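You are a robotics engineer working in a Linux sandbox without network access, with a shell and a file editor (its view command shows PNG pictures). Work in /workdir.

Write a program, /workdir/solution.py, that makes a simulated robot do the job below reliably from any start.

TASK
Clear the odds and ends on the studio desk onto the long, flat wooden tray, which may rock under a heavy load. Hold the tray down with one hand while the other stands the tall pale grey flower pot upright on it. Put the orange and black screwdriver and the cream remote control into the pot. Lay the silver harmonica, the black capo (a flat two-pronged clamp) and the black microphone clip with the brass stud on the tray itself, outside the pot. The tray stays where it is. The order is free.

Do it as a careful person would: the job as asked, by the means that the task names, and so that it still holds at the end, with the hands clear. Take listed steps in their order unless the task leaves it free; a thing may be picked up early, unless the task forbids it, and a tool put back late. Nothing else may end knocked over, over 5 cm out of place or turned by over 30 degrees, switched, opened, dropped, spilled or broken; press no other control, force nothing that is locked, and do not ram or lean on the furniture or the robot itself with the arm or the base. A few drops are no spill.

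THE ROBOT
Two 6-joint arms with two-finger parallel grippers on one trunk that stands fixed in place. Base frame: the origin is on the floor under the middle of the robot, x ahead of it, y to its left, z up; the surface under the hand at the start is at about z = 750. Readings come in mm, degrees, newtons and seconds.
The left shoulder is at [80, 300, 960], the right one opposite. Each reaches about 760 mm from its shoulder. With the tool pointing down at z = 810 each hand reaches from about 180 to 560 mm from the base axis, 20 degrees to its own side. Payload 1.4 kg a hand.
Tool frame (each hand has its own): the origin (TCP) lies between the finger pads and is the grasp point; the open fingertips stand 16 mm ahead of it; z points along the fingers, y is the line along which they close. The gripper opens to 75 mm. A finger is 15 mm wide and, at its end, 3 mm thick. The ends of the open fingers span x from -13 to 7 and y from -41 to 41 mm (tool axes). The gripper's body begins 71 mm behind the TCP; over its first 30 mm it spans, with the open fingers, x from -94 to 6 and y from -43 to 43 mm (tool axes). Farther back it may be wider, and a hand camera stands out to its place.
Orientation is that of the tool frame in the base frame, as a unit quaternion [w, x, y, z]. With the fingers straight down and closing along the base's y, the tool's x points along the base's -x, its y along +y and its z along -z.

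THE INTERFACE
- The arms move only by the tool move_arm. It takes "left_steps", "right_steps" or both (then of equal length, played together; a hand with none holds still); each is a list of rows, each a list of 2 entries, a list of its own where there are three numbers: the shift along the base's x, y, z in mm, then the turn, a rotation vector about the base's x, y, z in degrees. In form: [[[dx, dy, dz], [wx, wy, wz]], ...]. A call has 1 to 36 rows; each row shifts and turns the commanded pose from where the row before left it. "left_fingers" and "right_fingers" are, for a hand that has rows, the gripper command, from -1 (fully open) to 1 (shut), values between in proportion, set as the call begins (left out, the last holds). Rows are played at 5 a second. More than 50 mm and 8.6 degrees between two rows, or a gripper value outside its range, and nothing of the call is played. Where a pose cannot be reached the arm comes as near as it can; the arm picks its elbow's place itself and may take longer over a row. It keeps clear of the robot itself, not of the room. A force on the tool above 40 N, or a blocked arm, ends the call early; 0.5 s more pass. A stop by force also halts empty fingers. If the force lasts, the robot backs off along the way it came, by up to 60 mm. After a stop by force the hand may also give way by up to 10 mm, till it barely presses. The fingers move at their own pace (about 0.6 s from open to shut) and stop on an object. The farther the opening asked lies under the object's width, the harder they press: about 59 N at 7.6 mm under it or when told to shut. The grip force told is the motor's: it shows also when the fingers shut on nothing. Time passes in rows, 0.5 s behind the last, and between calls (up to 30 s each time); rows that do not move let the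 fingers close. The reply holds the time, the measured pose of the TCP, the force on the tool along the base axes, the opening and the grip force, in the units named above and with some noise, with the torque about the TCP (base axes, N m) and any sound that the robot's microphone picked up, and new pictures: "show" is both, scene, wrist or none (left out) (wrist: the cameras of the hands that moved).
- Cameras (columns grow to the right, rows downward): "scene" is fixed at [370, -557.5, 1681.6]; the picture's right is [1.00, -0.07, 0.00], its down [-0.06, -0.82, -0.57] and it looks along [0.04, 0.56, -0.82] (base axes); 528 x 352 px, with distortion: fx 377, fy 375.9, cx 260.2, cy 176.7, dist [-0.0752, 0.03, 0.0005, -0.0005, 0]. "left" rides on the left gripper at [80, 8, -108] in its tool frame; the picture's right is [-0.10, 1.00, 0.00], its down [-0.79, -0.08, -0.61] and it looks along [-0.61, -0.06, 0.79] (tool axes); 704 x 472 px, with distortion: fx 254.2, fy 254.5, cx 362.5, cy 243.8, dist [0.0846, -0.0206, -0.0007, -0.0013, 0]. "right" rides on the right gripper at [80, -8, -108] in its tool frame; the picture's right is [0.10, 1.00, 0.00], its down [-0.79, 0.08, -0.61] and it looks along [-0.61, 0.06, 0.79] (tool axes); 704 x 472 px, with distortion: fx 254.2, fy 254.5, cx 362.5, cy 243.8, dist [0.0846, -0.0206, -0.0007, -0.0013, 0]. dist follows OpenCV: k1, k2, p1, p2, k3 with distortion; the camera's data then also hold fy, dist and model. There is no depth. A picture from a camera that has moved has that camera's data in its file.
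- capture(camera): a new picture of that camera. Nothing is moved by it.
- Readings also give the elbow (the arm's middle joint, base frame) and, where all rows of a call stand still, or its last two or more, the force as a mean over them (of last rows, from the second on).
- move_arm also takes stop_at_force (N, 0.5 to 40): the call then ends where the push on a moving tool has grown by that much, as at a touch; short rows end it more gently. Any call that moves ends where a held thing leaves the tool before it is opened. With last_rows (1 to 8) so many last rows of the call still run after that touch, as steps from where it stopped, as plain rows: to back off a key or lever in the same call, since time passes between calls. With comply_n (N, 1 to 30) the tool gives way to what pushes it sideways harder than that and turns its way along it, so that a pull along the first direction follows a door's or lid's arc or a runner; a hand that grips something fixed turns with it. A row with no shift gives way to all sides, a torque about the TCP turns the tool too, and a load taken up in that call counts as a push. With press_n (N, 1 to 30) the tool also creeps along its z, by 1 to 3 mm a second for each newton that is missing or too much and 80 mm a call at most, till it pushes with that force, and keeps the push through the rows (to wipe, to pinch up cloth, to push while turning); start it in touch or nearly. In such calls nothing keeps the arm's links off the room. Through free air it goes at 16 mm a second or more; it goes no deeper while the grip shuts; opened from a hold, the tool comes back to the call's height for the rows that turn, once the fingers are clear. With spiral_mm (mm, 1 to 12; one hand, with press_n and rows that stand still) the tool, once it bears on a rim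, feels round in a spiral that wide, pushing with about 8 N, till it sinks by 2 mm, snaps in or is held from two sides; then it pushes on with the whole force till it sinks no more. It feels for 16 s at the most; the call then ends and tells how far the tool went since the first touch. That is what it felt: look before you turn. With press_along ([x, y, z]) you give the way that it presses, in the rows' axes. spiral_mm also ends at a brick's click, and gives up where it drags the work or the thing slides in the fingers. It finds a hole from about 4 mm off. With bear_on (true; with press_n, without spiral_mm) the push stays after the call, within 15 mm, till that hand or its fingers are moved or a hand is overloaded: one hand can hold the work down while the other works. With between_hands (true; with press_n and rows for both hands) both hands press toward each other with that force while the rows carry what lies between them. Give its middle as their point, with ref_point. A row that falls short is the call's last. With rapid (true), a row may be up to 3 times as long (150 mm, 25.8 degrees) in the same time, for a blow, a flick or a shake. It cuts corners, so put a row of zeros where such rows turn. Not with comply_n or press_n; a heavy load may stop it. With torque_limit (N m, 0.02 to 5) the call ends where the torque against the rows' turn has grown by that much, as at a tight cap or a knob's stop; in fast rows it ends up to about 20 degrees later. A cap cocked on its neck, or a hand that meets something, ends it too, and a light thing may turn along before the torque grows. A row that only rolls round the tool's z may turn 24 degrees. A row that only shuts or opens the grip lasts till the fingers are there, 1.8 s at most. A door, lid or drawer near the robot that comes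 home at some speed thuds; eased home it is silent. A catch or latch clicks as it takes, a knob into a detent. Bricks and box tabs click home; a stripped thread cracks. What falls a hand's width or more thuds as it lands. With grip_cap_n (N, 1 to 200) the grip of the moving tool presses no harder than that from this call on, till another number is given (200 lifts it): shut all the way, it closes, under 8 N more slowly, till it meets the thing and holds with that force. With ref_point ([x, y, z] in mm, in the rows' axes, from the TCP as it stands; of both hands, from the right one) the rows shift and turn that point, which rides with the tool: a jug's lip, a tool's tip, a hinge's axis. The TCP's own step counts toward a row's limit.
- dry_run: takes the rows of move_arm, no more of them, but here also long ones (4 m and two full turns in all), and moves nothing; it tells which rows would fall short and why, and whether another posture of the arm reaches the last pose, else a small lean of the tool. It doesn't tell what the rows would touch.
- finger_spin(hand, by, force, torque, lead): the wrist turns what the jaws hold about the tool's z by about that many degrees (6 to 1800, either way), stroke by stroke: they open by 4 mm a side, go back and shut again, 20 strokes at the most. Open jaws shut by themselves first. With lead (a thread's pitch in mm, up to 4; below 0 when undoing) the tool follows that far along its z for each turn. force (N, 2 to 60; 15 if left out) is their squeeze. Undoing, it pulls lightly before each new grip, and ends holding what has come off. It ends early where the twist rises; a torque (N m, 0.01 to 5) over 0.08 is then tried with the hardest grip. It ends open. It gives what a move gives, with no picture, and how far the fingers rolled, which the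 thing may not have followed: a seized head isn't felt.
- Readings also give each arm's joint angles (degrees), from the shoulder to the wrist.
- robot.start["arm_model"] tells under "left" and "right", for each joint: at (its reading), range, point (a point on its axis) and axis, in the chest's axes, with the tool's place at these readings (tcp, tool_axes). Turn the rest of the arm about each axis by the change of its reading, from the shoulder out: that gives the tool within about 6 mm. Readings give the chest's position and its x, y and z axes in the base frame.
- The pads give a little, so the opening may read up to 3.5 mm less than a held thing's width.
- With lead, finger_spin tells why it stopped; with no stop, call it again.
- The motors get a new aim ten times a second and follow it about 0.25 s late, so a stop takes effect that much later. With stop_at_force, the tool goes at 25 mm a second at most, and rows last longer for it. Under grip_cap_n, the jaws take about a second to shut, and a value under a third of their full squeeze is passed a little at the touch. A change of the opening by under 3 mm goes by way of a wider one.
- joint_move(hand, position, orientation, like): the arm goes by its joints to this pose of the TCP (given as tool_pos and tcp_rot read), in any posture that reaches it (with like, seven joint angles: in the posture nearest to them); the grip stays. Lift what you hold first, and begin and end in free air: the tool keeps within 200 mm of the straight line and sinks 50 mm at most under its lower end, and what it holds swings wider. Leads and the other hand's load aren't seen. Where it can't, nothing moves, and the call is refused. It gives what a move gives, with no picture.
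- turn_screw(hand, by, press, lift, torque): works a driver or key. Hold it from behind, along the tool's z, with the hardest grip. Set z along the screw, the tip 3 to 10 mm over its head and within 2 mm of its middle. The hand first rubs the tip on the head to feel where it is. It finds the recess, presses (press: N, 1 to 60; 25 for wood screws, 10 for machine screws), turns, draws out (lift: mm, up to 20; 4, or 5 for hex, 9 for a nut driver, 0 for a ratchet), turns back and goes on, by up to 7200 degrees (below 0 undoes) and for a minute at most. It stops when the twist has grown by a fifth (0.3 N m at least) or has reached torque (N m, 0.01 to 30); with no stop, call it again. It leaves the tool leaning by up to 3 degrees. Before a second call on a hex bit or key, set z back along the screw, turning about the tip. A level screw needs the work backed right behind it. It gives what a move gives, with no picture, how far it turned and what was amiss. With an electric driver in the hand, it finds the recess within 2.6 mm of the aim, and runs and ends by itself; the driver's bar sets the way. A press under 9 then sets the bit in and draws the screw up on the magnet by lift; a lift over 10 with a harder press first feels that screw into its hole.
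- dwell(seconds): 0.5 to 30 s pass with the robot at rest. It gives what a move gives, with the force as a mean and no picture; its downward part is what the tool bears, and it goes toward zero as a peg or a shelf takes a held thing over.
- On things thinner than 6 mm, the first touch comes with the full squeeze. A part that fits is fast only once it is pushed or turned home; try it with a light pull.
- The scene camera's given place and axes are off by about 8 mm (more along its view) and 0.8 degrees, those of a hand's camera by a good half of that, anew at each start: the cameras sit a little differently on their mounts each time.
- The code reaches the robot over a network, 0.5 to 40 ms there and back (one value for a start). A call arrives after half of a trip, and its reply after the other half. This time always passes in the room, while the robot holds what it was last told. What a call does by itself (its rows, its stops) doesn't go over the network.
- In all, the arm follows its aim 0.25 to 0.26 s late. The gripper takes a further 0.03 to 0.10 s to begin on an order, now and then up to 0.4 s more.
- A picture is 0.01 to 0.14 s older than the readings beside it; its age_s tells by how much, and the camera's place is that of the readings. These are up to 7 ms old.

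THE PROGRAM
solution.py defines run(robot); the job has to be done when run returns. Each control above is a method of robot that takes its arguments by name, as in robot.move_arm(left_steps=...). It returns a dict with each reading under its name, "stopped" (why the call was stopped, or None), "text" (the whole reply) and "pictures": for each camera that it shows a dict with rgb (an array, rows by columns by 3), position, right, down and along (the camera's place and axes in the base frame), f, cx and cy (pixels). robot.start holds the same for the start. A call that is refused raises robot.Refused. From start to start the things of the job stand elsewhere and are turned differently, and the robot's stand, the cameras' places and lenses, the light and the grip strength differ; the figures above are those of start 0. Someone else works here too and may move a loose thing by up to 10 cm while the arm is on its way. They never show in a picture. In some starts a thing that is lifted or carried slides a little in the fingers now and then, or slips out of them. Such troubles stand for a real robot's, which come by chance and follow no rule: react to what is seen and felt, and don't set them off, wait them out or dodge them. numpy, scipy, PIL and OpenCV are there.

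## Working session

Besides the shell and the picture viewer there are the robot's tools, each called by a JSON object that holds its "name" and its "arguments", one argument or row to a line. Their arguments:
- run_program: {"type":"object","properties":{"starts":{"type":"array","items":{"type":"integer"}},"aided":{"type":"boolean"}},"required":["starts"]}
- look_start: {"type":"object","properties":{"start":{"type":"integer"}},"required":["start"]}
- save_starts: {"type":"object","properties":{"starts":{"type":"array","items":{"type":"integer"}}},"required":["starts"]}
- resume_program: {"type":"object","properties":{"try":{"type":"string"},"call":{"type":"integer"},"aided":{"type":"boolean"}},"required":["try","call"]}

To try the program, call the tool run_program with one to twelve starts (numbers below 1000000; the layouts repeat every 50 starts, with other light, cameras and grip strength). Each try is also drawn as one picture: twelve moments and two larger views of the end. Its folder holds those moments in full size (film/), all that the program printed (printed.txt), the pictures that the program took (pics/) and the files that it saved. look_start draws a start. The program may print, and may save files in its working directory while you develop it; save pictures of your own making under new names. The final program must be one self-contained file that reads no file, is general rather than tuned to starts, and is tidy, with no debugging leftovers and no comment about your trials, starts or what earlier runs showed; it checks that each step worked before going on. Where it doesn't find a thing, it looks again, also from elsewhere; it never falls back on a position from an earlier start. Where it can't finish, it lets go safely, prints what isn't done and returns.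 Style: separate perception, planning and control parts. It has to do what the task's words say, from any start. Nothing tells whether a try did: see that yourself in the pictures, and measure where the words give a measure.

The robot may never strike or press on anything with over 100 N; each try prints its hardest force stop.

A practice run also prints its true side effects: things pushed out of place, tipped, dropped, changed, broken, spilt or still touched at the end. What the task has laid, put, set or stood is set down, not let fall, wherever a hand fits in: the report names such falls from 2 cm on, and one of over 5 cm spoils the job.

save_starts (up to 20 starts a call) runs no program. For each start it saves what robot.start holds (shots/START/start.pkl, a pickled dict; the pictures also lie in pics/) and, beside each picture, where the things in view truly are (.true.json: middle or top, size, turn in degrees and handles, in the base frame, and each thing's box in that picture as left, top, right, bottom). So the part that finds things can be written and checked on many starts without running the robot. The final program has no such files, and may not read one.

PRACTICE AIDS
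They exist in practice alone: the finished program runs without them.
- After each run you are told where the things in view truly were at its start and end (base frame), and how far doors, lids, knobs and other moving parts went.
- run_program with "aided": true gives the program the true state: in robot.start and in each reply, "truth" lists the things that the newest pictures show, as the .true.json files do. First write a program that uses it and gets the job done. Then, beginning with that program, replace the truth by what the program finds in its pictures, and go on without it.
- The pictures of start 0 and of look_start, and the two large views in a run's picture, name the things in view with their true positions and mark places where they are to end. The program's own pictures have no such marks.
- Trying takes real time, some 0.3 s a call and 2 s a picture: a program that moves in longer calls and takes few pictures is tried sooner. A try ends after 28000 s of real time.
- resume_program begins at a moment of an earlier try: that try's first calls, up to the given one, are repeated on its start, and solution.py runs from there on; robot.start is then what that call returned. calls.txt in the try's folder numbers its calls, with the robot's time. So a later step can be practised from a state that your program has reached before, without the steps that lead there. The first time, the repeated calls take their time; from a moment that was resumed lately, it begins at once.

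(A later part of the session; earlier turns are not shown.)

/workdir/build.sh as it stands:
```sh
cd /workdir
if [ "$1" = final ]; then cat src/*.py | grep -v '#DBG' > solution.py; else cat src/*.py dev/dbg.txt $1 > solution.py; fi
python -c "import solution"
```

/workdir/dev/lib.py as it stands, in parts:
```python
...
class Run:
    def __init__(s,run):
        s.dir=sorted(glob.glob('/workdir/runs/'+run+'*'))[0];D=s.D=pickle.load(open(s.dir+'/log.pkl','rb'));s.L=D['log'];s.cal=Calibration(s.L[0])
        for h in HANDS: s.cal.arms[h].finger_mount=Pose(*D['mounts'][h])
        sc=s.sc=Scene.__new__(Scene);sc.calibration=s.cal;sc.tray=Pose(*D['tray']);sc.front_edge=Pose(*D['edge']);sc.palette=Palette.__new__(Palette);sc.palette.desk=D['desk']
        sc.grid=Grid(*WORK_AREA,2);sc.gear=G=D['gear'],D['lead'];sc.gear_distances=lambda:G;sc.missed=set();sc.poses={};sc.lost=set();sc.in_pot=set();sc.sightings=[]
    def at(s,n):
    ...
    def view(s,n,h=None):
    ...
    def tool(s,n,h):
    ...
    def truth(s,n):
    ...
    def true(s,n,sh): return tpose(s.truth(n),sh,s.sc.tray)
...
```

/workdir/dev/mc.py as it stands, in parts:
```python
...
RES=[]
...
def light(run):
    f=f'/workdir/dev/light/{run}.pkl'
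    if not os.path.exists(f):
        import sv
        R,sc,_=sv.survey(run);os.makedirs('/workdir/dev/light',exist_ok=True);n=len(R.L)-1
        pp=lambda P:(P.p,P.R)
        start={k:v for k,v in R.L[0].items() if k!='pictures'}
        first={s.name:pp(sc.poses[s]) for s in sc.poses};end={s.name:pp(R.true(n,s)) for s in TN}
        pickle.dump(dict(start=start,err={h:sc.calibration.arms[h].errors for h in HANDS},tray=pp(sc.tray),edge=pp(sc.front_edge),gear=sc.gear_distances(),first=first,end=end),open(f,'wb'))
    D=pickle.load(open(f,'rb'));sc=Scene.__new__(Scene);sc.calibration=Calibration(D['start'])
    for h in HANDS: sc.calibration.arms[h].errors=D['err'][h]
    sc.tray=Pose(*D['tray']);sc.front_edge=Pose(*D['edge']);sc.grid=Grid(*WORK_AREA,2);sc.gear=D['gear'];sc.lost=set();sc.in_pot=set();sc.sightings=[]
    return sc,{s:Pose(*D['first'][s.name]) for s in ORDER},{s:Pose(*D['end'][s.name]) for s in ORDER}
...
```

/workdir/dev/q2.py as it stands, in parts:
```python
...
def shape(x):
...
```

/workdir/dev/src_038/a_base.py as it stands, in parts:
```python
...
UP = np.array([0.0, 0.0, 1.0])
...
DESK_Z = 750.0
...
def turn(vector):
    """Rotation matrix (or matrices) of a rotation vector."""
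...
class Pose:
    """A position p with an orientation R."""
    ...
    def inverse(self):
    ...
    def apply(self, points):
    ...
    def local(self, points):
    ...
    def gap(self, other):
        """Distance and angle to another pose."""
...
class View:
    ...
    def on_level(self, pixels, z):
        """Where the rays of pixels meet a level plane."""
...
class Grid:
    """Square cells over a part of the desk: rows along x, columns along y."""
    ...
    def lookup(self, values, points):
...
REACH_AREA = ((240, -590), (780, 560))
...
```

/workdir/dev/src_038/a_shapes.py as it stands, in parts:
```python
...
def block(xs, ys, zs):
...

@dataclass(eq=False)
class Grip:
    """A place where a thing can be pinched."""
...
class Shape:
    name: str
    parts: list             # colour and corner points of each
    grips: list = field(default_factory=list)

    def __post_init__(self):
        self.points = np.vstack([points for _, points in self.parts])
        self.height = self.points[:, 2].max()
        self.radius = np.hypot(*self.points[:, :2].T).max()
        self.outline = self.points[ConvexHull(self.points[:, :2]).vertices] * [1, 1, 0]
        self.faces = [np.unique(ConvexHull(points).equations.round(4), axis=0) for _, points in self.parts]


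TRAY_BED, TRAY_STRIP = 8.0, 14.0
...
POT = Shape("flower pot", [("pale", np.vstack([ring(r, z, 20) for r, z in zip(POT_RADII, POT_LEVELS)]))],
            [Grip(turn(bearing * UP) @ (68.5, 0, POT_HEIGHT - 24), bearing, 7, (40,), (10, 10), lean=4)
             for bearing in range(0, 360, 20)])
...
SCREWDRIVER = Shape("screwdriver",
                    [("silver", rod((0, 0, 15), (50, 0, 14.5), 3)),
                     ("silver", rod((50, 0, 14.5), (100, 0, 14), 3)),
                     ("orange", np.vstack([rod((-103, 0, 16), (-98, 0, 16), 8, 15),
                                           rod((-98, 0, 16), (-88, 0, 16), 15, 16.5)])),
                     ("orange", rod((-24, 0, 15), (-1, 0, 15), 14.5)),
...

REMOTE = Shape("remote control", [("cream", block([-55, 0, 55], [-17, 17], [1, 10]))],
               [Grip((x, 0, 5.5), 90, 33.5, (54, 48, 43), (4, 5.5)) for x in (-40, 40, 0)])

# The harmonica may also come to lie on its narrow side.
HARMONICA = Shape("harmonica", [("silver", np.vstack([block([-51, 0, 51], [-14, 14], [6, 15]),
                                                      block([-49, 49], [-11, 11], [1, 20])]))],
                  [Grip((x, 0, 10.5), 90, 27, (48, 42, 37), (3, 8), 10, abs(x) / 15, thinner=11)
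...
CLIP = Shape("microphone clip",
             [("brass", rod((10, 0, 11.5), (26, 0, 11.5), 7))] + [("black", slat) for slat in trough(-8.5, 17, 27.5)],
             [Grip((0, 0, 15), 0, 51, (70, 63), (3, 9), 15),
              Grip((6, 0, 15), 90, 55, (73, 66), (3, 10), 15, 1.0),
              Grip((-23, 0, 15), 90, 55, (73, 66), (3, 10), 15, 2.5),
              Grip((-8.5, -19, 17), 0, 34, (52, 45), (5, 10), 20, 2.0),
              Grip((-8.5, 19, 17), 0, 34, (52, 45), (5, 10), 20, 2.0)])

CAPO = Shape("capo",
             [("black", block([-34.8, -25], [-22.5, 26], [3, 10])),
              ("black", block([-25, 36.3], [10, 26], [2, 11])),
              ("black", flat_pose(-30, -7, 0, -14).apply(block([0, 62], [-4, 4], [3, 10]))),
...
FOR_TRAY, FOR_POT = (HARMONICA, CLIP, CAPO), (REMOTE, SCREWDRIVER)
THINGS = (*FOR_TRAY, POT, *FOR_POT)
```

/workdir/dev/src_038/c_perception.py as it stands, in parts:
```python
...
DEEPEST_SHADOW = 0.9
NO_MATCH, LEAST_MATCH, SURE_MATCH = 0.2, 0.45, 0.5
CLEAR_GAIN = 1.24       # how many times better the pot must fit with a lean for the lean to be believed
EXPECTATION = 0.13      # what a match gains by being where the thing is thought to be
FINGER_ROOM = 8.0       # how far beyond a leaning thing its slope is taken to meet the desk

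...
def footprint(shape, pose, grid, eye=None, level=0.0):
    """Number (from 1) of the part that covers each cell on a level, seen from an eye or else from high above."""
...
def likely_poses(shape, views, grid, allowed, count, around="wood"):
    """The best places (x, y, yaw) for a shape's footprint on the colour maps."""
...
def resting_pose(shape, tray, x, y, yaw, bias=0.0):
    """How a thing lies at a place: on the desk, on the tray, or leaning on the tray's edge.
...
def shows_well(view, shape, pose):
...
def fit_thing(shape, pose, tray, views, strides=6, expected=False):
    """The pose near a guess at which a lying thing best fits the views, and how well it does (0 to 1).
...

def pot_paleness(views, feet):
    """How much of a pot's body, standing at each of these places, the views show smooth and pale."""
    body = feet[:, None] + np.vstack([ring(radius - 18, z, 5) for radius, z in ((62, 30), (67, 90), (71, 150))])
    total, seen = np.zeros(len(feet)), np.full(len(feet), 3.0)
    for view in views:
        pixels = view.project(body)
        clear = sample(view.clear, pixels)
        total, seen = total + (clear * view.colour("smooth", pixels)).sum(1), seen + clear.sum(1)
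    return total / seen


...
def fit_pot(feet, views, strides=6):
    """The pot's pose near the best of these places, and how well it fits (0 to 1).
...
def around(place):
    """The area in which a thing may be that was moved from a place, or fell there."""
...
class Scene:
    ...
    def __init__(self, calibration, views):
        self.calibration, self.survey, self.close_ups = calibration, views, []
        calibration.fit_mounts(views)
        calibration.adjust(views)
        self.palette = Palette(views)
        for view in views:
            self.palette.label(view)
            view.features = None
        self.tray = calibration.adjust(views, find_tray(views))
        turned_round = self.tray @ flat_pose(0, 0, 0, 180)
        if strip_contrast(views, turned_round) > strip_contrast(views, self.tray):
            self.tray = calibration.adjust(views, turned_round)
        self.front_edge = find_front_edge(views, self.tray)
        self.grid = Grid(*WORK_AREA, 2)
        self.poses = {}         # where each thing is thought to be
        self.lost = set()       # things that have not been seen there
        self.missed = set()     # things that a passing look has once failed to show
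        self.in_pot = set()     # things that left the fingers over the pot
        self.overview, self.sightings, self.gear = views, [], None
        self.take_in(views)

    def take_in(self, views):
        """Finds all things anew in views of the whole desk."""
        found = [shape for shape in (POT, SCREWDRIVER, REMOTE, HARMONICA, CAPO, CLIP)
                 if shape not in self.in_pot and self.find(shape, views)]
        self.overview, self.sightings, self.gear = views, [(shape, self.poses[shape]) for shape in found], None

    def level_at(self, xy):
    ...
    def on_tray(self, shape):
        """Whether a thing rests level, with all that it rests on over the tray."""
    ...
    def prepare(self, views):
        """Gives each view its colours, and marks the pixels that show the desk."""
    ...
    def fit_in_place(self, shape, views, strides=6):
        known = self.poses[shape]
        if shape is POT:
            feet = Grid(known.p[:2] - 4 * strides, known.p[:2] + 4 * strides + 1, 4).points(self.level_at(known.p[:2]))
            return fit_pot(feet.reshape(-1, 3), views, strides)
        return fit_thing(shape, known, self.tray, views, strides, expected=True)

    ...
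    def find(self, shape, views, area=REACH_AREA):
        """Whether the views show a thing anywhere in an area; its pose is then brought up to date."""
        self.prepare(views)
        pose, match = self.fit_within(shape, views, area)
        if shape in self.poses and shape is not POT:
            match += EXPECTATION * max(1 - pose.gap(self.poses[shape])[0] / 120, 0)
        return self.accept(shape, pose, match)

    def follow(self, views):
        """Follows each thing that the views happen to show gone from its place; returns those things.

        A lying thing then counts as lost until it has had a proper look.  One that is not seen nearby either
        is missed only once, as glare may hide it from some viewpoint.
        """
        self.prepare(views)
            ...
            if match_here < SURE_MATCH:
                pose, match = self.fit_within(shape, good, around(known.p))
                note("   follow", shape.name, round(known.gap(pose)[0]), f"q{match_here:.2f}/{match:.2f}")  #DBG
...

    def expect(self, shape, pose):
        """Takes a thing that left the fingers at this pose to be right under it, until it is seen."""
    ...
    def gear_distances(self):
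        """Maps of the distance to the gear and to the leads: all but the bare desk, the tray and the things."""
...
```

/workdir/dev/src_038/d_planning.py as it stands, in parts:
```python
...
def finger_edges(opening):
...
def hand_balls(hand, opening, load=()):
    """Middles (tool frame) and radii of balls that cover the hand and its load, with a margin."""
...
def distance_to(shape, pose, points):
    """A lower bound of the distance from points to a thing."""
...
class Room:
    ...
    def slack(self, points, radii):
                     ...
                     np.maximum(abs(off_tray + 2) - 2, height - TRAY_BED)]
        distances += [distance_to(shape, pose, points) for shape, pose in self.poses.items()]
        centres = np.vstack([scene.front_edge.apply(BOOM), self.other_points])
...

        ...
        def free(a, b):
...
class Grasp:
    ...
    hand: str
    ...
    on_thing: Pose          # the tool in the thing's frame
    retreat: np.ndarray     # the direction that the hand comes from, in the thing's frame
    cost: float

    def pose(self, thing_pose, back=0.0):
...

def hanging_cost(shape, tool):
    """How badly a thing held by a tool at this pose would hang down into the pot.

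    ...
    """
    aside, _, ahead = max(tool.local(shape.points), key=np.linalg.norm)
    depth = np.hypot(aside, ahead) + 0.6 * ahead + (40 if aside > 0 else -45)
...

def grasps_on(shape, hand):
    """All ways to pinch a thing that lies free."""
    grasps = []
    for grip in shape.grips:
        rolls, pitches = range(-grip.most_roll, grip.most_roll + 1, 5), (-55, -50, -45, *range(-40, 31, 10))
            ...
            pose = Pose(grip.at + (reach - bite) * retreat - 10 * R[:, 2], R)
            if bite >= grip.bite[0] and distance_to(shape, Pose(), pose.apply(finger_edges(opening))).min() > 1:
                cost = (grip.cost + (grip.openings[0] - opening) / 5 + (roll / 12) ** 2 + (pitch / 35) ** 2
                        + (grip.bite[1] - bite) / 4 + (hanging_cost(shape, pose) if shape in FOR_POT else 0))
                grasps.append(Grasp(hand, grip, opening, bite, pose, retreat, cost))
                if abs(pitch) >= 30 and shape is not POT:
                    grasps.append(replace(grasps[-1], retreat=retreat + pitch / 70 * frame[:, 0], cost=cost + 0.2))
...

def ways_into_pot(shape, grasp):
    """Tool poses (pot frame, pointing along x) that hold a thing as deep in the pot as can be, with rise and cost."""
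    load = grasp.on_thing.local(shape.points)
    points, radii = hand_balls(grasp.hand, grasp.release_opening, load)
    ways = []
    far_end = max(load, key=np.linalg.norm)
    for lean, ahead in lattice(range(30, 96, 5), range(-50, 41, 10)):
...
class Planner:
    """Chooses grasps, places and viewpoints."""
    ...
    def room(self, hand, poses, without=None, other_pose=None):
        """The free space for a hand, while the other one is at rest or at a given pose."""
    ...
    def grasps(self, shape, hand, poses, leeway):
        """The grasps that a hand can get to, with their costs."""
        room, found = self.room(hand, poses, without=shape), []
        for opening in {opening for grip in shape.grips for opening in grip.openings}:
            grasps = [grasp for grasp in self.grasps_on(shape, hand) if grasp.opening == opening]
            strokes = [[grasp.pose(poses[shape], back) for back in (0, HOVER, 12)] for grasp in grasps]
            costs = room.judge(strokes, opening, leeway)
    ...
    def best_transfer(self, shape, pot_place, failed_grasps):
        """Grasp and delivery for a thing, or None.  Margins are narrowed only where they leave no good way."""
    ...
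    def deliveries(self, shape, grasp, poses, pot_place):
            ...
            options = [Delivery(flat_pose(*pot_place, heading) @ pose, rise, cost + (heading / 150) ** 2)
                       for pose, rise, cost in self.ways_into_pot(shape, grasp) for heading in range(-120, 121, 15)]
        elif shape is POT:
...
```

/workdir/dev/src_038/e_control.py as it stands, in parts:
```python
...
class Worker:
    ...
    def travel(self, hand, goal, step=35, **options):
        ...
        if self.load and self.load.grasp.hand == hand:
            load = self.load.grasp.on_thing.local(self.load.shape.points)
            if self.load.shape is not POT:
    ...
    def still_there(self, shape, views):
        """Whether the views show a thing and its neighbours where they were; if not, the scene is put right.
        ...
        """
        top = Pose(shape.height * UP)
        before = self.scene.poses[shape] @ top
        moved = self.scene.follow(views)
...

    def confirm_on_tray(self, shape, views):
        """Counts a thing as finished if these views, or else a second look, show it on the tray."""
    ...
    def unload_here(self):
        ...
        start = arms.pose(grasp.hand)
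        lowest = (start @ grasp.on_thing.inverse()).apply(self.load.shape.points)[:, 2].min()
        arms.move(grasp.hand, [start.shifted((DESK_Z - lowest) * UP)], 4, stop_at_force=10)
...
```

View /workdir/pics/a.png

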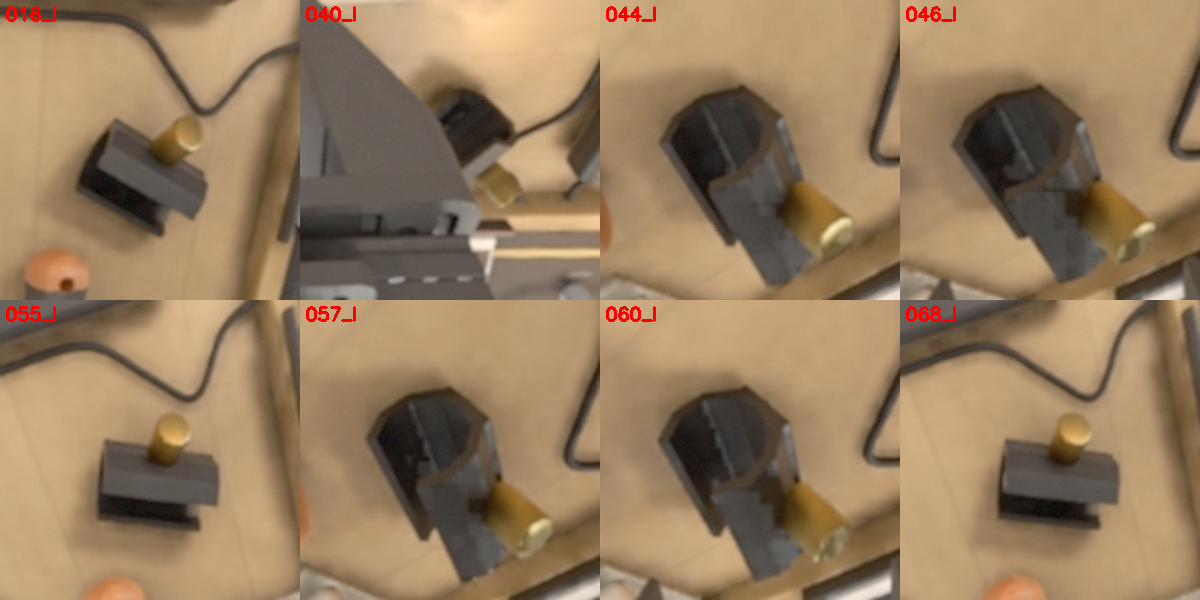

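View /workdir/pics/b.png

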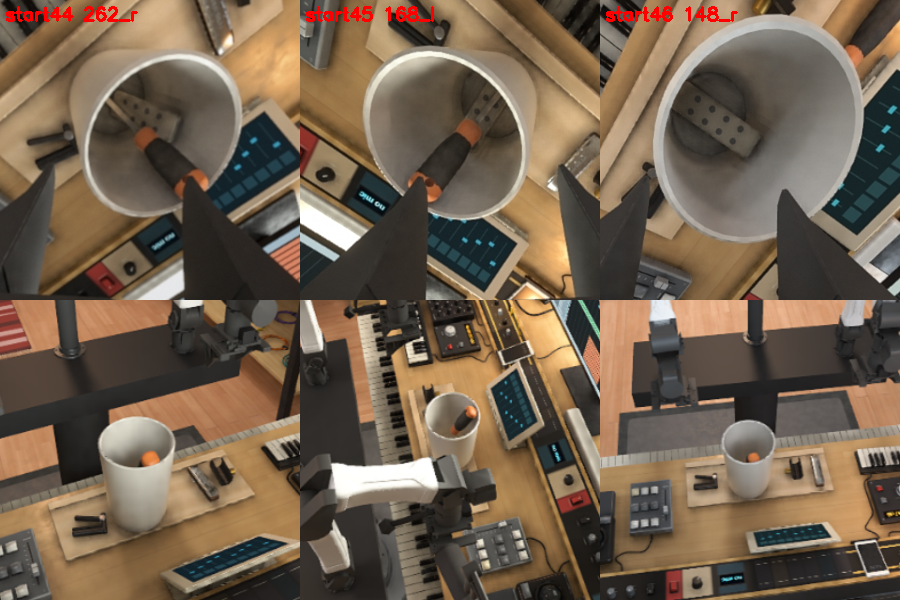

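```bash
cd /workdir && python - <<'E'
from dev.ed import sub
sub('s',
'''    grips: list = field(default_factory=list)

''','''    grips: list = field(default_factory=list)
    rolled: list = field(default_factory=list)      # the shapes that the thing has in its less usual stances

''',
('REMOTE = Shape(','# The harmonica may'),'''REMOTE = Shape("remote control", [("cream", block([-55, 0, 55], [-17, 17], [1, 10]))],
               [Grip((x, 0, 5.5), 90, 33.5, (54, 48, 43), (4, 5.5)) for x in (-40, 40, 0)])
REMOTE.rolled = [Shape(REMOTE.name, [("cream", block([-55, 0, 55], [-5, 5], [1, 34]))],
                       [Grip((x, 0, 22), 90, 9.5, (36, 26), (2, 10)) for x in (-40, 40, 0)])]

''',
'''              Grip((-8.5, 19, 17), 0, 34, (52, 45), (5, 10), 20, 2.0)])
''','''              Grip((-8.5, 19, 17), 0, 34, (52, 45), (5, 10), 20, 2.0)])
CLIP.rolled = [Shape(CLIP.name, turned_about(CLIP.parts, (-8.5, 0, 17), (0, -roll, 0)),
                     [CLIP.grips[1]] + [replace(grip, width=32) for grip in CLIP.grips[3:]])
               for roll in (55, 100)]
''',
'''@dataclass(eq=False)
class Grip:''','''def turned_about(parts, centre, vector):
    return [(colour, (points - centre) @ turn(vector).T + centre) for colour, points in parts]


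@dataclass(eq=False)
class Grip:''')
sub('c',
'NO_MATCH, LEAST_MATCH, SURE_MATCH = 0.2, 0.45, 0.5','NO_MATCH, LEAST_MATCH, SURE_MATCH, GOOD_MATCH = 0.2, 0.45, 0.5, 0.7',
'FINGER_ROOM = 8.0 ','ODD_STANCE = 0.9        # what is left of a match in a less usual stance\nFINGER_ROOM = 8.0 ',
'''def pot_paleness(''','''def fit_any_stance(shape, fit):
    """Pose, match and stance of a thing by a way of fitting; rolled over, if it fits clearly better so."""
    fits = [(*fit(shape), shape)]
    for stance in shape.rolled if fits[0][1] < GOOD_MATCH / ODD_STANCE else ():
        pose, match = fit(stance)
        fits.append((pose, ODD_STANCE * match, stance))
    if len(fits) > 1: note("   stances", [round(float(f[1]), 2) for f in fits])  #DBG
    return max(fits, key=lambda found: found[1])


def pot_paleness(''',
'''        self.lost = set()       # things that have not been seen there
''','''        self.stances = {}       # the shape that it has as it lies there
        self.lost = set()       # things that have not been seen there
''',
'''        self.overview, self.sightings, self.gear = views, [(shape, self.poses[shape]) for shape in found], None
''','''        self.sightings = [(self.stances[shape], self.poses[shape]) for shape in found]
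        self.overview, self.gear = views, None
''',
('            return fit_pot(feet.reshape(-1, 3), views, strides)','    def follow('),'''            return *fit_pot(feet.reshape(-1, 3), views, strides), POT
        return fit_any_stance(shape, lambda stance: fit_thing(stance, known, self.tray, views, strides, expected=True))

    def fit_within(self, shape, views, area):
        grid = Grid(*np.clip(area, *REACH_AREA), 5 if shape is POT else 2)
        allowed = self.front_edge.local(grid.points(DESK_Z))[..., 0] > 2
        if shape is POT:
            return *fit_pot(grid.points(DESK_Z + TRAY_BED / 2)[allowed], views), POT
        for other in self.poses.keys() - self.lost - {shape}:
            allowed &= footprint(other, self.poses[other], grid) == 0
        return fit_any_stance(shape, lambda stance: self.fit_on_cells(stance, views, grid, allowed))

    def fit_on_cells(self, stance, views, grid, allowed):
        fits = [fit_thing(stance, resting_pose(stance, self.tray, *place), self.tray, views)
                for place in likely_poses(stance, views, grid, allowed, 4)]
        fits = [(pose, match * (1 - 0.35 * self.share_on_gear(stance, pose)))
                for pose, match in fits if grid.lookup(allowed, pose.p)]
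        note("   fits", [(p.p[:2].round(), round(p.yaw), round(float(q), 2)) for p, q in fits])  #DBG
        return max(fits, key=lambda fit: fit[1], default=(Pose(), 0))

    def share_on_gear(self, shape, pose):
        """How much of a thing at this pose would lie on gear; told only for things that the overview showed."""
        if all(shape.name != known.name for known, _ in self.sightings):
            return 0.0
        return (self.grid.lookup(self.gear_distances()[0], pose.apply(0.7 * shape.points)) < 0).mean()

    def accept(self, shape, pose, match, stance):
        seen(self, shape, pose, match)  #DBG
        if stance is not shape: note("TROUBLE rolled", shape.rolled.index(stance))  #DBG
        if match < LEAST_MATCH:
            self.lost.add(shape)
            return False
        self.poses[shape], self.stances[shape] = pose, stance
        self.lost.discard(shape)
        self.in_pot.discard(shape)
        if not self.on_tray(shape) and all(pose.gap(former)[0] > 10 for _, former in self.sightings):
            self.sightings.append((stance, pose))
            self.gear = None
        return True

    def check(self, shape, views):
        """Whether the views show a thing at or near its place; its pose is then brought up to date."""
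        self.prepare(views)
        pose, match, stance = self.fit_in_place(shape, views)
        match *= pose.gap(self.poses[shape])[0] < 20
        fits = [(pose, match + EXPECTATION, stance)]
        if match < GOOD_MATCH:
            fits.append(self.fit_within(shape, views, around(self.poses[shape].p)))
        return self.accept(shape, *max(fits, key=lambda fit: fit[1]))

    def find(self, shape, views, area=REACH_AREA):
        """Whether the views show a thing anywhere in an area; its pose is then brought up to date."""
        self.prepare(views)
        pose, match, stance = self.fit_within(shape, views, area)
        if shape in self.poses and shape is not POT:
            match += EXPECTATION * max(1 - pose.gap(self.poses[shape])[0] / 120, 0)
        return self.accept(shape, pose, match, stance)

''',
'pose, match = self.fit_within(shape, good, around(known.p))','pose, match, stance = self.fit_within(shape, good, around(known.p))',
'                    self.accept(shape, pose, match)\n','                    self.accept(shape, pose, match, stance)\n')
sub('d',
'distances += [distance_to(shape, pose, points) for shape, pose in self.poses.items()]','distances += [distance_to(scene.stances.get(shape, shape), pose, points) for shape, pose in self.poses.items()]',
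'''    retreat: np.ndarray     # the direction that the hand comes from, in the thing's frame
''','''    retreat: np.ndarray     # the direction that the hand comes from, in the thing's frame
    load: np.ndarray        # the thing's corners in the tool frame
''',
'''def hanging_cost(shape, tool):
    """How badly a thing held by a tool at this pose would hang down into the pot.''','''def hanging_cost(load):
    """How badly a load would hang down into the pot.''',
'max(tool.local(shape.points), key','max(load, key',
'''def grasps_on(shape, hand):
    """All ways to pinch a thing that lies free."""
    grasps = []
    for grip in shape.grips:''','''def grasps_on(stance, hand, for_pot):
    """All ways to pinch a thing that lies free."""
    grasps = []
    for grip in stance.grips:''',
'''distance_to(shape, Pose(), pose.apply(finger_edges(opening))).min() > 1:
''','''distance_to(stance, Pose(), pose.apply(finger_edges(opening))).min() > 1:
                load = pose.local(stance.points)
''',
'(hanging_cost(shape, pose) if shape in FOR_POT else 0))','(hanging_cost(load) if for_pot else 0))',
'pose, retreat, cost))','pose, retreat, load, cost))',
'abs(pitch) >= 30 and shape is not POT','abs(pitch) >= 30 and stance is not POT',
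'def ways_into_pot(shape, grasp):','def ways_into_pot(grasp):',
'''    load = grasp.on_thing.local(shape.points)
    points, radii = hand_balls(grasp.hand, grasp.release_opening, load)
    ways = []
''','''    load, ways = grasp.load, []
    points, radii = hand_balls(grasp.hand, grasp.release_opening, load)
''',
'''        room, found = self.room(hand, poses, without=shape), []
        for opening in {opening for grip in shape.grips for opening in grip.openings}:
            grasps = [grasp for grasp in self.grasps_on(shape, hand) if grasp.opening == opening]
''','''        room, stance, found = self.room(hand, poses, without=shape), self.scene.stances[shape], []
        for opening in {opening for grip in stance.grips for opening in grip.openings}:
            grasps = [grasp for grasp in self.grasps_on(stance, hand, shape in FOR_POT) if grasp.opening == opening]
''',
'self.ways_into_pot(shape, grasp)','self.ways_into_pot(grasp)')
sub('e',
'load = self.load.grasp.on_thing.local(self.load.shape.points)','load = self.load.grasp.load',
'lowest = (start @ grasp.on_thing.inverse()).apply(self.load.shape.points)[:, 2].min()','lowest = start.apply(grasp.load)[:, 2].min()',
('        top = Pose(shape.height * UP)\n','    def confirm_on_tray'),'''        scene, top = self.scene, Pose(shape.height * UP)
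        before, grips = scene.poses[shape] @ top, scene.stances[shape].grips
        moved = scene.follow(views)
        return (scene.check(shape, views[:1]) and not moved and scene.stances[shape].grips is grips
                and max(before.gap(scene.poses[shape] @ top)) < 8)

''')
sub('dev/lib.py','sc.missed=set();','sc.missed=set();sc.stances={k:k for k in THINGS};')
sub('dev/mc.py',"sc.gear=D['gear'];","sc.gear=D['gear'];sc.stances={k:k for k in THINGS};")
E
grep -n "grips" dev/dbg.txt; grep -n "still_there" src/*.py
```

```text
33:    note(f"PLAN {shape.name} c{c:.1f} {g.hand} grip{shape.grips.index(g.grip)} op{g.opening:.0f}", P.p, "z", P.R[:, 2].round(2).tolist(), "->", w.scene.tray.local(E.p).round(), d.release.p, d.release.R[:, 2].round(2).tolist())
src/e_control.py:230:    def still_there(self, shape, views):
src/e_control.py:271:            if self.still_there(shape, views):
src/e_control.py:279:        if not self.still_there(shape, [arms.view(hand)]):
```

```bash
cd /workdir && python - <<'E'
from dev.ed import sub
sub('s',('              Grip((-8.5, -19, 17), 0, 34','CAPO = Shape'),'''              Grip((-8.5, -19, 17), 0, 34, (52, 45), (5, 10), 20, 2.0, thinner=8),
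              Grip((-8.5, 19, 17), 0, 34, (52, 45), (5, 10), 20, 2.0, thinner=8)])
CLIP.rolled = [Shape(CLIP.name, turned_about(CLIP.parts, (-8.5, 0, 17), (0, -roll, 0)),
                     [CLIP.grips[i] for i in (1, 3, 4)]) for roll in (55, 100)]

''')
sub('e',('    def still_there(','    def confirm_on_tray'),'''    def still_there(self, shape, grasp, views):
        """Whether the views show a thing and its neighbours as a grasp needs them; if not, the scene is put right.

        The first view is the close one.
        """
        scene, top = self.scene, Pose(shape.height * UP)
        before = scene.poses[shape] @ top
        moved = scene.follow(views)
        return (scene.check(shape, views[:1]) and not moved and grasp.grip in scene.stances[shape].grips
                and max(before.gap(scene.poses[shape] @ top)) < 8)

''','self.still_there(shape, views)','self.still_there(shape, grasp, views)','self.still_there(shape, [arms','self.still_there(shape, grasp, [arms')
sub('dev/dbg.txt','shape.grips.index(g.grip)','w.scene.stances[shape].grips.index(g.grip)')
E
cd dev; cat > t9.py <<'E'
from lib import *
sol.note=lambda *a:None
for run in sys.argv[1:]:
    R=Run(run);sc=R.sc;out=[];cnt=0;mx=0
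    ns=[n for n,r in enumerate(R.L) if n>8 and r.get('pictures')][:70] if '74' not in run else range(308,316)
    for n in ns:
        if not R.L[n].get('pictures'): continue
        T=R.truth(n);sc.poses={POT:Pose(R.true(n,POT).p)};v=R.view(n);sc.sightings=[(s,Pose()) for s in THINGS]
        sc.poses.update({s:R.true(n,s) for s in FOR_TRAY});P=sc.poses[CLIP]
        if shows_well(v,CLIP,P) and P.p[2]<762:
            cnt+=1
            for k,(p,q,st) in (('w',sc.fit_within(CLIP,[v],around(P.p))),('i',sc.fit_in_place(CLIP,[v]))):
                if st is not CLIP and q>.35: out.append(f'clip{k}@{n} q{q:.2f} d{p.gap(P)[0]:.0f}')
        P=R.true(n,REMOTE);p,q,st=sc.fit_within(REMOTE,[v],around(v.on_level(np.array([[352,160.]]),750)[0].clip((300,-500,0),(650,400,999))))
        if st is not REMOTE and q>.3: out.append(f'remo@{n} q{q:.2f} d{np.hypot(*(p.p-P.p)[:2]):.0f} {sc.tray.local(p.p)[:2].round()}')
    print(run,cnt,out,flush=True);del R,sc
E
(python t9.py 037_start107 037_start116 038_start74 > o1.txt 2>&1 & python t9.py 037_start167 037_start70 034_start66 > o2.txt 2>&1; wait); cat o1.txt o2.txt
```

```text
037_start107 11 ['remo@53 q0.35 d810 [-401.  291.]', 'remo@90 q0.32 d627 [-298.   28.]', 'remo@110 q0.32 d628 [-299.   28.]', 'remo@165 q0.30 d308 [-267.   26.]']
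037_start116 7 ['remo@65 q0.33 d840 [-500.  -39.]', 'remo@69 q0.30 d842 [-503.  -38.]']
038_start74 0 ['remo@311 q0.38 d2 [246.  10.]', 'remo@315 q0.60 d2 [249.  11.]']
037_start167 7 ['remo@63 q0.58 d21 [347. -58.]', 'remo@97 q0.32 d467 [-81.  69.]', 'remo@123 q0.39 d237 [-162.  -71.]']
037_start70 7 ['remo@80 q0.38 d437 [ -5. 180.]']
034_start66 11 ['remo@165 q0.34 d173 [-78. 143.]']
```

```bash
cd /workdir && python - <<'E'
from dev.ed import sub
sub('c','''        known = self.poses[shape]
        if shape is POT:
            feet''','''        known, stance = self.poses[shape], self.stances[shape]
        if shape is POT:
            feet''',
'''            return *fit_pot(feet.reshape(-1, 3), views, strides), POT
        return fit_any_stance(shape, lambda stance: fit_thing(stance, known, self.tray, views, strides, expected=True))
''','''            return fit_pot(feet.reshape(-1, 3), views, strides)
        return fit_thing(stance, known, self.tray, views, strides, expected=True)
''',
'        pose, match, stance = self.fit_in_place(shape, views)\n','        pose, match = self.fit_in_place(shape, views)\n',
'match + EXPECTATION, stance)]','match + EXPECTATION, self.stances[shape])]',
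'if shape in self.poses and shape is not POT:\n            match +=','if shape in self.poses and shape is not POT and stance is shape:\n            match +=')
E
cd dev; cat > t9.py <<'E'
from lib import *
import mc
sol.note=lambda *a:print(*a) if 'stances' in a[0] else None
R=Run('038_start74');sc=R.sc;n=311
sc.poses={POT:Pose(R.true(n,POT).p),**{s:R.true(n,s) for s in (*FOR_TRAY,SCREWDRIVER)}};sc.sightings=[(s,Pose()) for s in THINGS]
sc.expect(REMOTE,Pose((480,-230,850)));vs=[]
for n in (311,313,315):
    vs.append(R.view(n));print(sc.find(REMOTE,vs,around(sc.poses[REMOTE].p)),sc.poses[REMOTE].p,sc.poses[REMOTE].yaw)
print(R.true(n,REMOTE).p,[sc.fit_in_place(REMOTE,[v])[1] for v in vs])
pl=Planner(sc);plan=pl.best_transfer(REMOTE,np.r_[sc.poses[POT].p[:2],758],[]);print(mc.RES[-1] and (mc.RES[-1][0],plan[0].grip.at,plan[0].opening,plan[0].pose(sc.poses[REMOTE]).p,plan[1].release.p,plan[1].interim))
E
python t9.py; cd ..; sh build.sh
```

```text
   stances [0.17, 0.38]
False [ 480. -230.  758.] 0.0
   stances [0.17, 0.39]
False [ 480. -230.  758.] 0.0
   stances [0.13, 0.44]
False [ 480. -230.  758.] 0.0
[ 462.54 -260.64  750.  ] [np.float64(0.1648137741015368), np.float64(0.23226837227821834), np.float64(0.16798612118156958)]
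(np.float64(34.30094964772799), (0, 0, 5.5), np.float64(54.0), array([ 481.74, -230.  ,  773.9 ]), array([461.02, -59.61, 894.88]), False)
```

{"name": "run_program", "arguments": {
  "starts": [94,144],
  "aided": true
}}

```text
start 94: the program ran to its end; ended at 461 s after 186 calls; force stops 0; side effects: none; picture: runs/041_start94/film.png
truly, at the start (base frame, mm): capo middle [574.0, 2.0, 756.0], turned -90.0 degrees; keyboard tray middle [450.0, 40.0, 757.0], turned -90.0 degrees; flower pot middle [620.0, -120.0, 843.0], turned -90.0 degrees; cross screwdriver middle [580.0, 150.0, 765.0], turned -90.0 degrees; remote control middle [391.0, -312.0, 755.0], turned -13.0 degrees; harmonica middle [408.0, 313.0, 760.0], turned 3.0 degrees; microphone clip middle [622.0, 293.0, 773.0], turned 65.0 degrees; play key middle [471.0, -301.0, 779.0], slid to -0.0 (shut 0.0, open 3.0); record key middle [471.0, -329.0, 779.0], slid to -0.0 (shut 0.0, open 3.0); stop key middle [471.0, -273.0, 779.0], slid to -0.0 (shut 0.0, open 3.0); fifth c mini keyboard key middle [431.0, 370.0, 767.0], turned to -0.0 degrees (shut 0.0, open 3.0); fourth b mini keyboard key middle [429.0, 388.0, 767.0], turned to -0.0 degrees (shut 0.0, open 3.0); fourth a sharp mini keyboard key middle [448.0, 397.0, 773.0], turned to -0.0 degrees (shut 0.0, open 3.0); fourth a mini keyboard key middle [426.0, 407.0, 767.0], turned to -0.0 degrees (shut 0.0, open 3.0); arm key middle [522.0, -301.0, 779.0], slid to -0.0 (shut 0.0, open 3.0); rewind key middle [522.0, -329.0, 779.0], slid to -0.0 (shut 0.0, open 3.0)
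truly, at the end (base frame, mm): capo middle [465.0, -110.0, 764.0], turned -102.0 degrees; keyboard tray middle [450.0, 40.0, 757.0], turned -90.0 degrees; flower pot middle [468.0, -2.0, 851.0], turned -82.0 degrees; cross screwdriver middle [498.0, -1.0, 865.0], turned -179.0 degrees; harmonica middle [458.0, 158.0, 768.0], turned 2.0 degrees; microphone clip middle [449.0, 218.0, 773.0], turned 93.0 degrees; fifth c mini keyboard key middle [431.0, 370.0, 767.0], turned to -0.0 degrees (shut 0.0, open 3.0); play key middle [471.0, -301.0, 779.0], slid to -0.0 (shut 0.0, open 3.0); stop key middle [471.0, -273.0, 779.0], slid to -0.0 (shut 0.0, open 3.0); fourth b mini keyboard key middle [429.0, 388.0, 767.0], turned to -0.0 degrees (shut 0.0, open 3.0); record key middle [471.0, -329.0, 779.0], slid to -0.0 (shut 0.0, open 3.0); fourth a mini keyboard key middle [426.0, 407.0, 767.0], turned to -0.0 degrees (shut 0.0, open 3.0); fourth a sharp mini keyboard key middle [448.0, 397.0, 773.0], turned to -0.0 degrees (shut 0.0, open 3.0); fourth g mini keyboard key middle [426.0, 425.0, 767.0], turned to -0.0 degrees (shut 0.0, open 3.0); boom microphone middle [410.0, -472.0, 1113.0], turned to -0.0 degrees (shut -15.0, open 30.0); fourth g sharp mini keyboard key middle [449.0, 415.0, 773.0], turned to -0.0 degrees (shut 0.0, open 3.0)
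truly, parts that move: play key slides from 0 (shut) to 3 (open) mm: -0 at the start, -0 to -0 on the way, -0 at the end; record key slides from 0 (shut) to 3 (open) mm: -0 at the start, -0 to -0 on the way, -0 at the end; stop key slides from 0 (shut) to 3 (open) mm: -0 at the start, -0 to -0 on the way, -0 at the end; fifth c mini keyboard key turns from 0 (shut) to 3 (open) degrees: -0 at the start, -0 to -0 on the way, -0 at the end; fourth b mini keyboard key turns from 0 (shut) to 3 (open) degrees: -0 at the start, -0 to -0 on the way, -0 at the end; fourth a sharp mini keyboard key turns from 0 (shut) to 3 (open) degrees: -0 at the start, -0 to -0 on the way, -0 at the end; fourth a mini keyboard key turns from 0 (shut) to 3 (open) degrees: -0 at the start, -0 to -0 on the way, -0 at the end; arm key slides from 0 (shut) to 3 (open) mm: -0 at the start, -0 to -0 on the way, -0 at the end
Trouble: the microphone clip is not to be seen wholly on the tray.
Everything is on the tray.

start 144: the program ran to its end; ended at 469 s after 197 calls; force stops 0; side effects: none; picture: runs/041_start144/film.png
truly, at the start (base frame, mm): capo middle [574.0, 2.0, 756.0], turned -90.0 degrees; keyboard tray middle [450.0, 40.0, 757.0], turned -90.0 degrees; flower pot middle [620.0, -120.0, 843.0], turned -90.0 degrees; cross screwdriver middle [580.0, 150.0, 765.0], turned -90.0 degrees; remote control middle [391.0, -312.0, 755.0], turned -13.0 degrees; harmonica middle [408.0, 313.0, 760.0], turned 3.0 degrees; microphone clip middle [622.0, 293.0, 773.0], turned 65.0 degrees; play key middle [471.0, -301.0, 779.0], slid to -0.0 (shut 0.0, open 3.0); stop key middle [471.0, -273.0, 779.0], slid to -0.0 (shut 0.0, open 3.0); record key middle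 [471.0, -329.0, 779.0], slid to -0.0 (shut 0.0, open 3.0); fifth c mini keyboard key middle [431.0, 370.0, 767.0], turned to -0.0 degrees (shut 0.0, open 3.0); fourth b mini keyboard key middle [429.0, 388.0, 767.0], turned to -0.0 degrees (shut 0.0, open 3.0); fourth a sharp mini keyboard key middle [448.0, 397.0, 773.0], turned to -0.0 degrees (shut 0.0, open 3.0); arm key middle [522.0, -301.0, 779.0], slid to -0.0 (shut 0.0, open 3.0); fourth a mini keyboard key middle [426.0, 407.0, 767.0], turned to -0.0 degrees (shut 0.0, open 3.0); solo key middle [522.0, -273.0, 779.0], slid to -0.0 (shut 0.0, open 3.0)
truly, at the end (base frame, mm): capo middle [464.0, -113.0, 764.0], turned -102.0 degrees; keyboard tray middle [450.0, 40.0, 757.0], turned -90.0 degrees; flower pot middle [467.0, -2.0, 851.0], turned -81.0 degrees; cross screwdriver middle [492.0, -1.0, 863.0], turned 173.0 degrees; harmonica middle [460.0, 159.0, 768.0], turned 2.0 degrees; microphone clip middle [451.0, 218.0, 773.0], turned 96.0 degrees; fifth c mini keyboard key middle [431.0, 370.0, 767.0], turned to -0.0 degrees (shut 0.0, open 3.0); fourth b mini keyboard key middle [429.0, 388.0, 767.0], turned to -0.0 degrees (shut 0.0, open 3.0); play key middle [471.0, -301.0, 779.0], slid to -0.0 (shut 0.0, open 3.0); stop key middle [471.0, -273.0, 779.0], slid to -0.0 (shut 0.0, open 3.0); record key middle [471.0, -329.0, 779.0], slid to -0.0 (shut 0.0, open 3.0); fourth a mini keyboard key middle [426.0, 407.0, 767.0], turned to -0.0 degrees (shut 0.0, open 3.0); fourth a sharp mini keyboard key middle [448.0, 397.0, 773.0], turned to -0.0 degrees (shut 0.0, open 3.0); boom microphone middle [410.0, -472.0, 1113.0], turned to -0.0 degrees (shut -15.0, open 30.0); fourth g mini keyboard key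 middle [426.0, 425.0, 767.0], turned to -0.0 degrees (shut 0.0, open 3.0); fourth g sharp mini keyboard key middle [449.0, 415.0, 773.0], turned to -0.0 degrees (shut 0.0, open 3.0)
truly, parts that move: play key slides from 0 (shut) to 3 (open) mm: -0 at the start, -0 to -0 on the way, -0 at the end; stop key slides from 0 (shut) to 3 (open) mm: -0 at the start, -0 to -0 on the way, -0 at the end; record key slides from 0 (shut) to 3 (open) mm: -0 at the start, -0 to -0 on the way, -0 at the end; fifth c mini keyboard key turns from 0 (shut) to 3 (open) degrees: -0 at the start, -0 to -0 on the way, -0 at the end; fourth b mini keyboard key turns from 0 (shut) to 3 (open) degrees: -0 at the start, -0 to -0 on the way, -0 at the end; fourth a sharp mini keyboard key turns from 0 (shut) to 3 (open) degrees: -0 at the start, -0 to -0 on the way, -0 at the end; arm key slides from 0 (shut) to 3 (open) mm: -0 at the start, -0 to -0 on the way, -0 at the end; fourth a mini keyboard key turns from 0 (shut) to 3 (open) degrees: -0 at the start, -0 to -0 on the way, -0 at the end
Trouble: the microphone clip is not to be seen wholly on the tray.
Trouble: a move was stopped in row 7 (right hand): the held thing left the tool.
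Everything is on the tray.
```

```bash
cd /workdir && sh s.sh 041; grep -h stances runs/041*/notes.txt; sh build.sh final
```

```text
== 041_start144
 flow:.77 scre:.76 remo:.86 harm:.83 capo:.78 micr:.31(-6,-14)t59 <S> micr:.69(2,5)t59 <rolled 0> <pot place 30 7>
 harm c4.8 l0/48[-120 11 8.] harm:.89 harm:.88 PK[-3,-1,-16]t0 PK[-2,-1,-13]t0 harm:.92
 micr c4.6 l0/73[-180 -1 8.] micr:.88t59 <rolled 0> micr:.85t59 <rolled 0> PK[-2,-2,9]t57 PK[-1,-4,12]t59 micr:.80 <S> micr:.97 <the microphone clip is not to be seen wholly on the tray>
 micr c3.1 l0/70[-180 -1 8.] micr:.97 micr:.96 micr:.93
 capo c7.5 l1/62[150 11 8.] capo:.94 capo:.94 capo:.91 <pot place 30 7>
 flow c.9 r8/40[30 26 8.] flow:.80 flow:.80 flow:.84
 remo c5.3 r0/54[33 50 94.] remo:.04 remo:.04 <#137 stopped in row 7 (right hand): the held thing left the tool; the comma> <a move was stopped in row 7 (right hand): the held thing left the tool> <S> remo:.99
 remo c5.3 r0/54[33 50 94.] remo:.04 remo:.04 <inpot 0.0000 0.0757>
 scre c.9 l0/54[42 45 122.] scre:.98 scre:.98 PK[-6,0,-1]t-1 <inpot 0.0240 0.1608> flow:.87 harm:.89 micr:.92 capo:.86
== 041_start94
 flow:.75 scre:.65 remo:.68 harm:.73 capo:.66 micr:.25(-19,-9)t59 <S> micr:.27(-8,-11)t59 micr:.53(2,4)t59 <rolled 0> <pot place 30 7>
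 harm c4.8 l0/48[-120 11 8.] harm:.73(3,4) harm:.67(5,5) harm:.79
 micr c5.3 l0/73[-180 -1 8.] micr:.90(2,4)t59 <rolled 0> micr:.87t59 <rolled 0> PK[-3,-6,7]t59 PK[1,-5,9]t59 micr:.76 <S> micr:.91 <the microphone clip is not to be seen wholly on the tray>
 micr c2.9 l0/70[-180 -1 8.] micr:.85 micr:.81 micr:.80
 capo c7.3 l1/62[150 11 8.] capo:.93 capo:.93 capo:.93 <pot place 30 7>
 flow c.9 r8/40[30 26 8.] flow:.81 flow:.81 flow:.94
 remo c5.1 r0/54[34 54 94.] remo:.95 remo:.93 <inpot 0.0000 0.0864>
 scre c.9 l0/54[43 48 122.] scre:.93 scre:.93 <inpot 0.0203 0.1413> flow:.61 harm:.91 micr:.88 capo:.86(-4,2)
   stances [0.31, 0.26, 0.3]
   stances [0.27, 0.69, 0.27]
   stances [0.68, 0.34]
   stances [0.25, 0.2, 0.24]
   stances [0.27, 0.2, 0.16]
   stances [0.51, 0.53, 0.2]
   stances [0.76, 0.46, 0.27]
   stances [0.65, 0.4, 0.2]
   stances [0.63, 0.37, 0.2]
```

```bash
cd /workdir && python - <<'E'
from dev.ed import sub
sub('c','if shape in self.poses and shape is not POT and stance is shape:','if shape in self.poses and shape is not POT:')
sub('s','for roll in (55, 100)','for roll in (60, 105)')
E
grep -hE "seen micro|PLAN micro" runs/041_start94/notes.txt | cut -c1-150| sed -n 3,9p; grep -hE "seen micro" runs/041_start144/notes.txt | cut -c1-150| sed -n 5,6p; grep -m1 -B3 "stances" runs/041_start144/notes.txt | cut -c1-220; cd dev; python t9.py
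```

```text
   seen microphone clip [613.6 299.6 750. ] 64 q0.53 off [2.3 4.  7. ] -1 tilt 59 @ 11
PLAN microphone clip c5.3 left grip0 op73 [615.  303.7 770.9] z [0.15, 0.12, -0.98] -> [-180.   -1.    8.] [438.  225.7 778.9] [0.07, 0.18, -0.98]
   seen microphone clip [613.6 299.6 750. ] 64 q0.90 off [2.3 4.  7. ] -1 tilt 59 @ 35
   seen microphone clip [613.6 298.1 750. ] 66 q0.87 off [2.3 2.5 7. ] 1 tilt 59 @ 36
   seen microphone clip [436.8 242.8 758. ] 92 q0.76 off [-0.9  2.3  0. ] 0 tilt 0 @ 50
   seen microphone clip [436.5 242.4 758. ] 94 q0.91 off [-1.2  1.9  0. ] 2 tilt 0 @ 53
PLAN microphone clip c2.9 left grip0 op70 [436.5 241.8 780.3] z [-0.01, 0.09, -1.0] -> [-180.   -1.    8.] [438.9 220.9 780.3] [-0.01, 0.09, -1.0]
   seen microphone clip [433.4 243.2 758. ] 97 q0.80 off [0.5 1.3 0. ] 1 tilt 0 @ 47
   seen microphone clip [431.9 244.8 758. ] 97 q0.97 off [-1.   2.9  0. ] 1 tilt 0 @ 50
   fits [(array([ 366., -592.]), 70, 0.23), (array([602., 282.]), -119, 0.31), (array([ 646., -462.]), -35, 0.1), (array([ 480., -464.]), -79, 0.09)]
   fits [(array([608., 286.]), -96, 0.29), (array([ 370., -602.]), 25, 0.2), (array([ 646., -465.]), -39, 0.2), (array([ 450., -427.]), -161, 0.12)]
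   fits [(array([600., 286.]), -111, 0.34), (array([ 362., -599.]), -80, 0.27), (array([568.,  11.]), 2, 0.22), (array([ 454., -421.]), 162, 0.06)]
   stances [0.31, 0.26, 0.3]
   stances [0.17, 0.38]
True [ 460.12 -260.25  750.  ] 13.384353546819302
   stances [0.25, 0.39]
True [ 461.   -261.25  750.  ] -166.96285256987736
   stances [0.23, 0.44]
True [ 460.38 -262.75  750.  ] -166.4196380936222
[ 462.54 -260.64  750.  ] [np.float64(0.4777345634699867), np.float64(0.5453738844536608), np.float64(0.7221861812702813)]
(np.float64(16.35118345815895), (-40, 0, 22), np.float64(26.0), array([ 499.26, -253.36,  778.3 ]), array([481.02, -59.61, 893.32]), False)
```

```bash
cd /workdir && cp -r src dev/src_041 && sh build.sh final && grep -nE "DBG|note\(|peek\(|truth|open\(|pickle|seen\(|planned\(|log\(self" solution.py; awk 'length>120' solution.py; md5sum solution.py
```

```text
bf011a415a7def32bad405bf7b039578  solution.py
```

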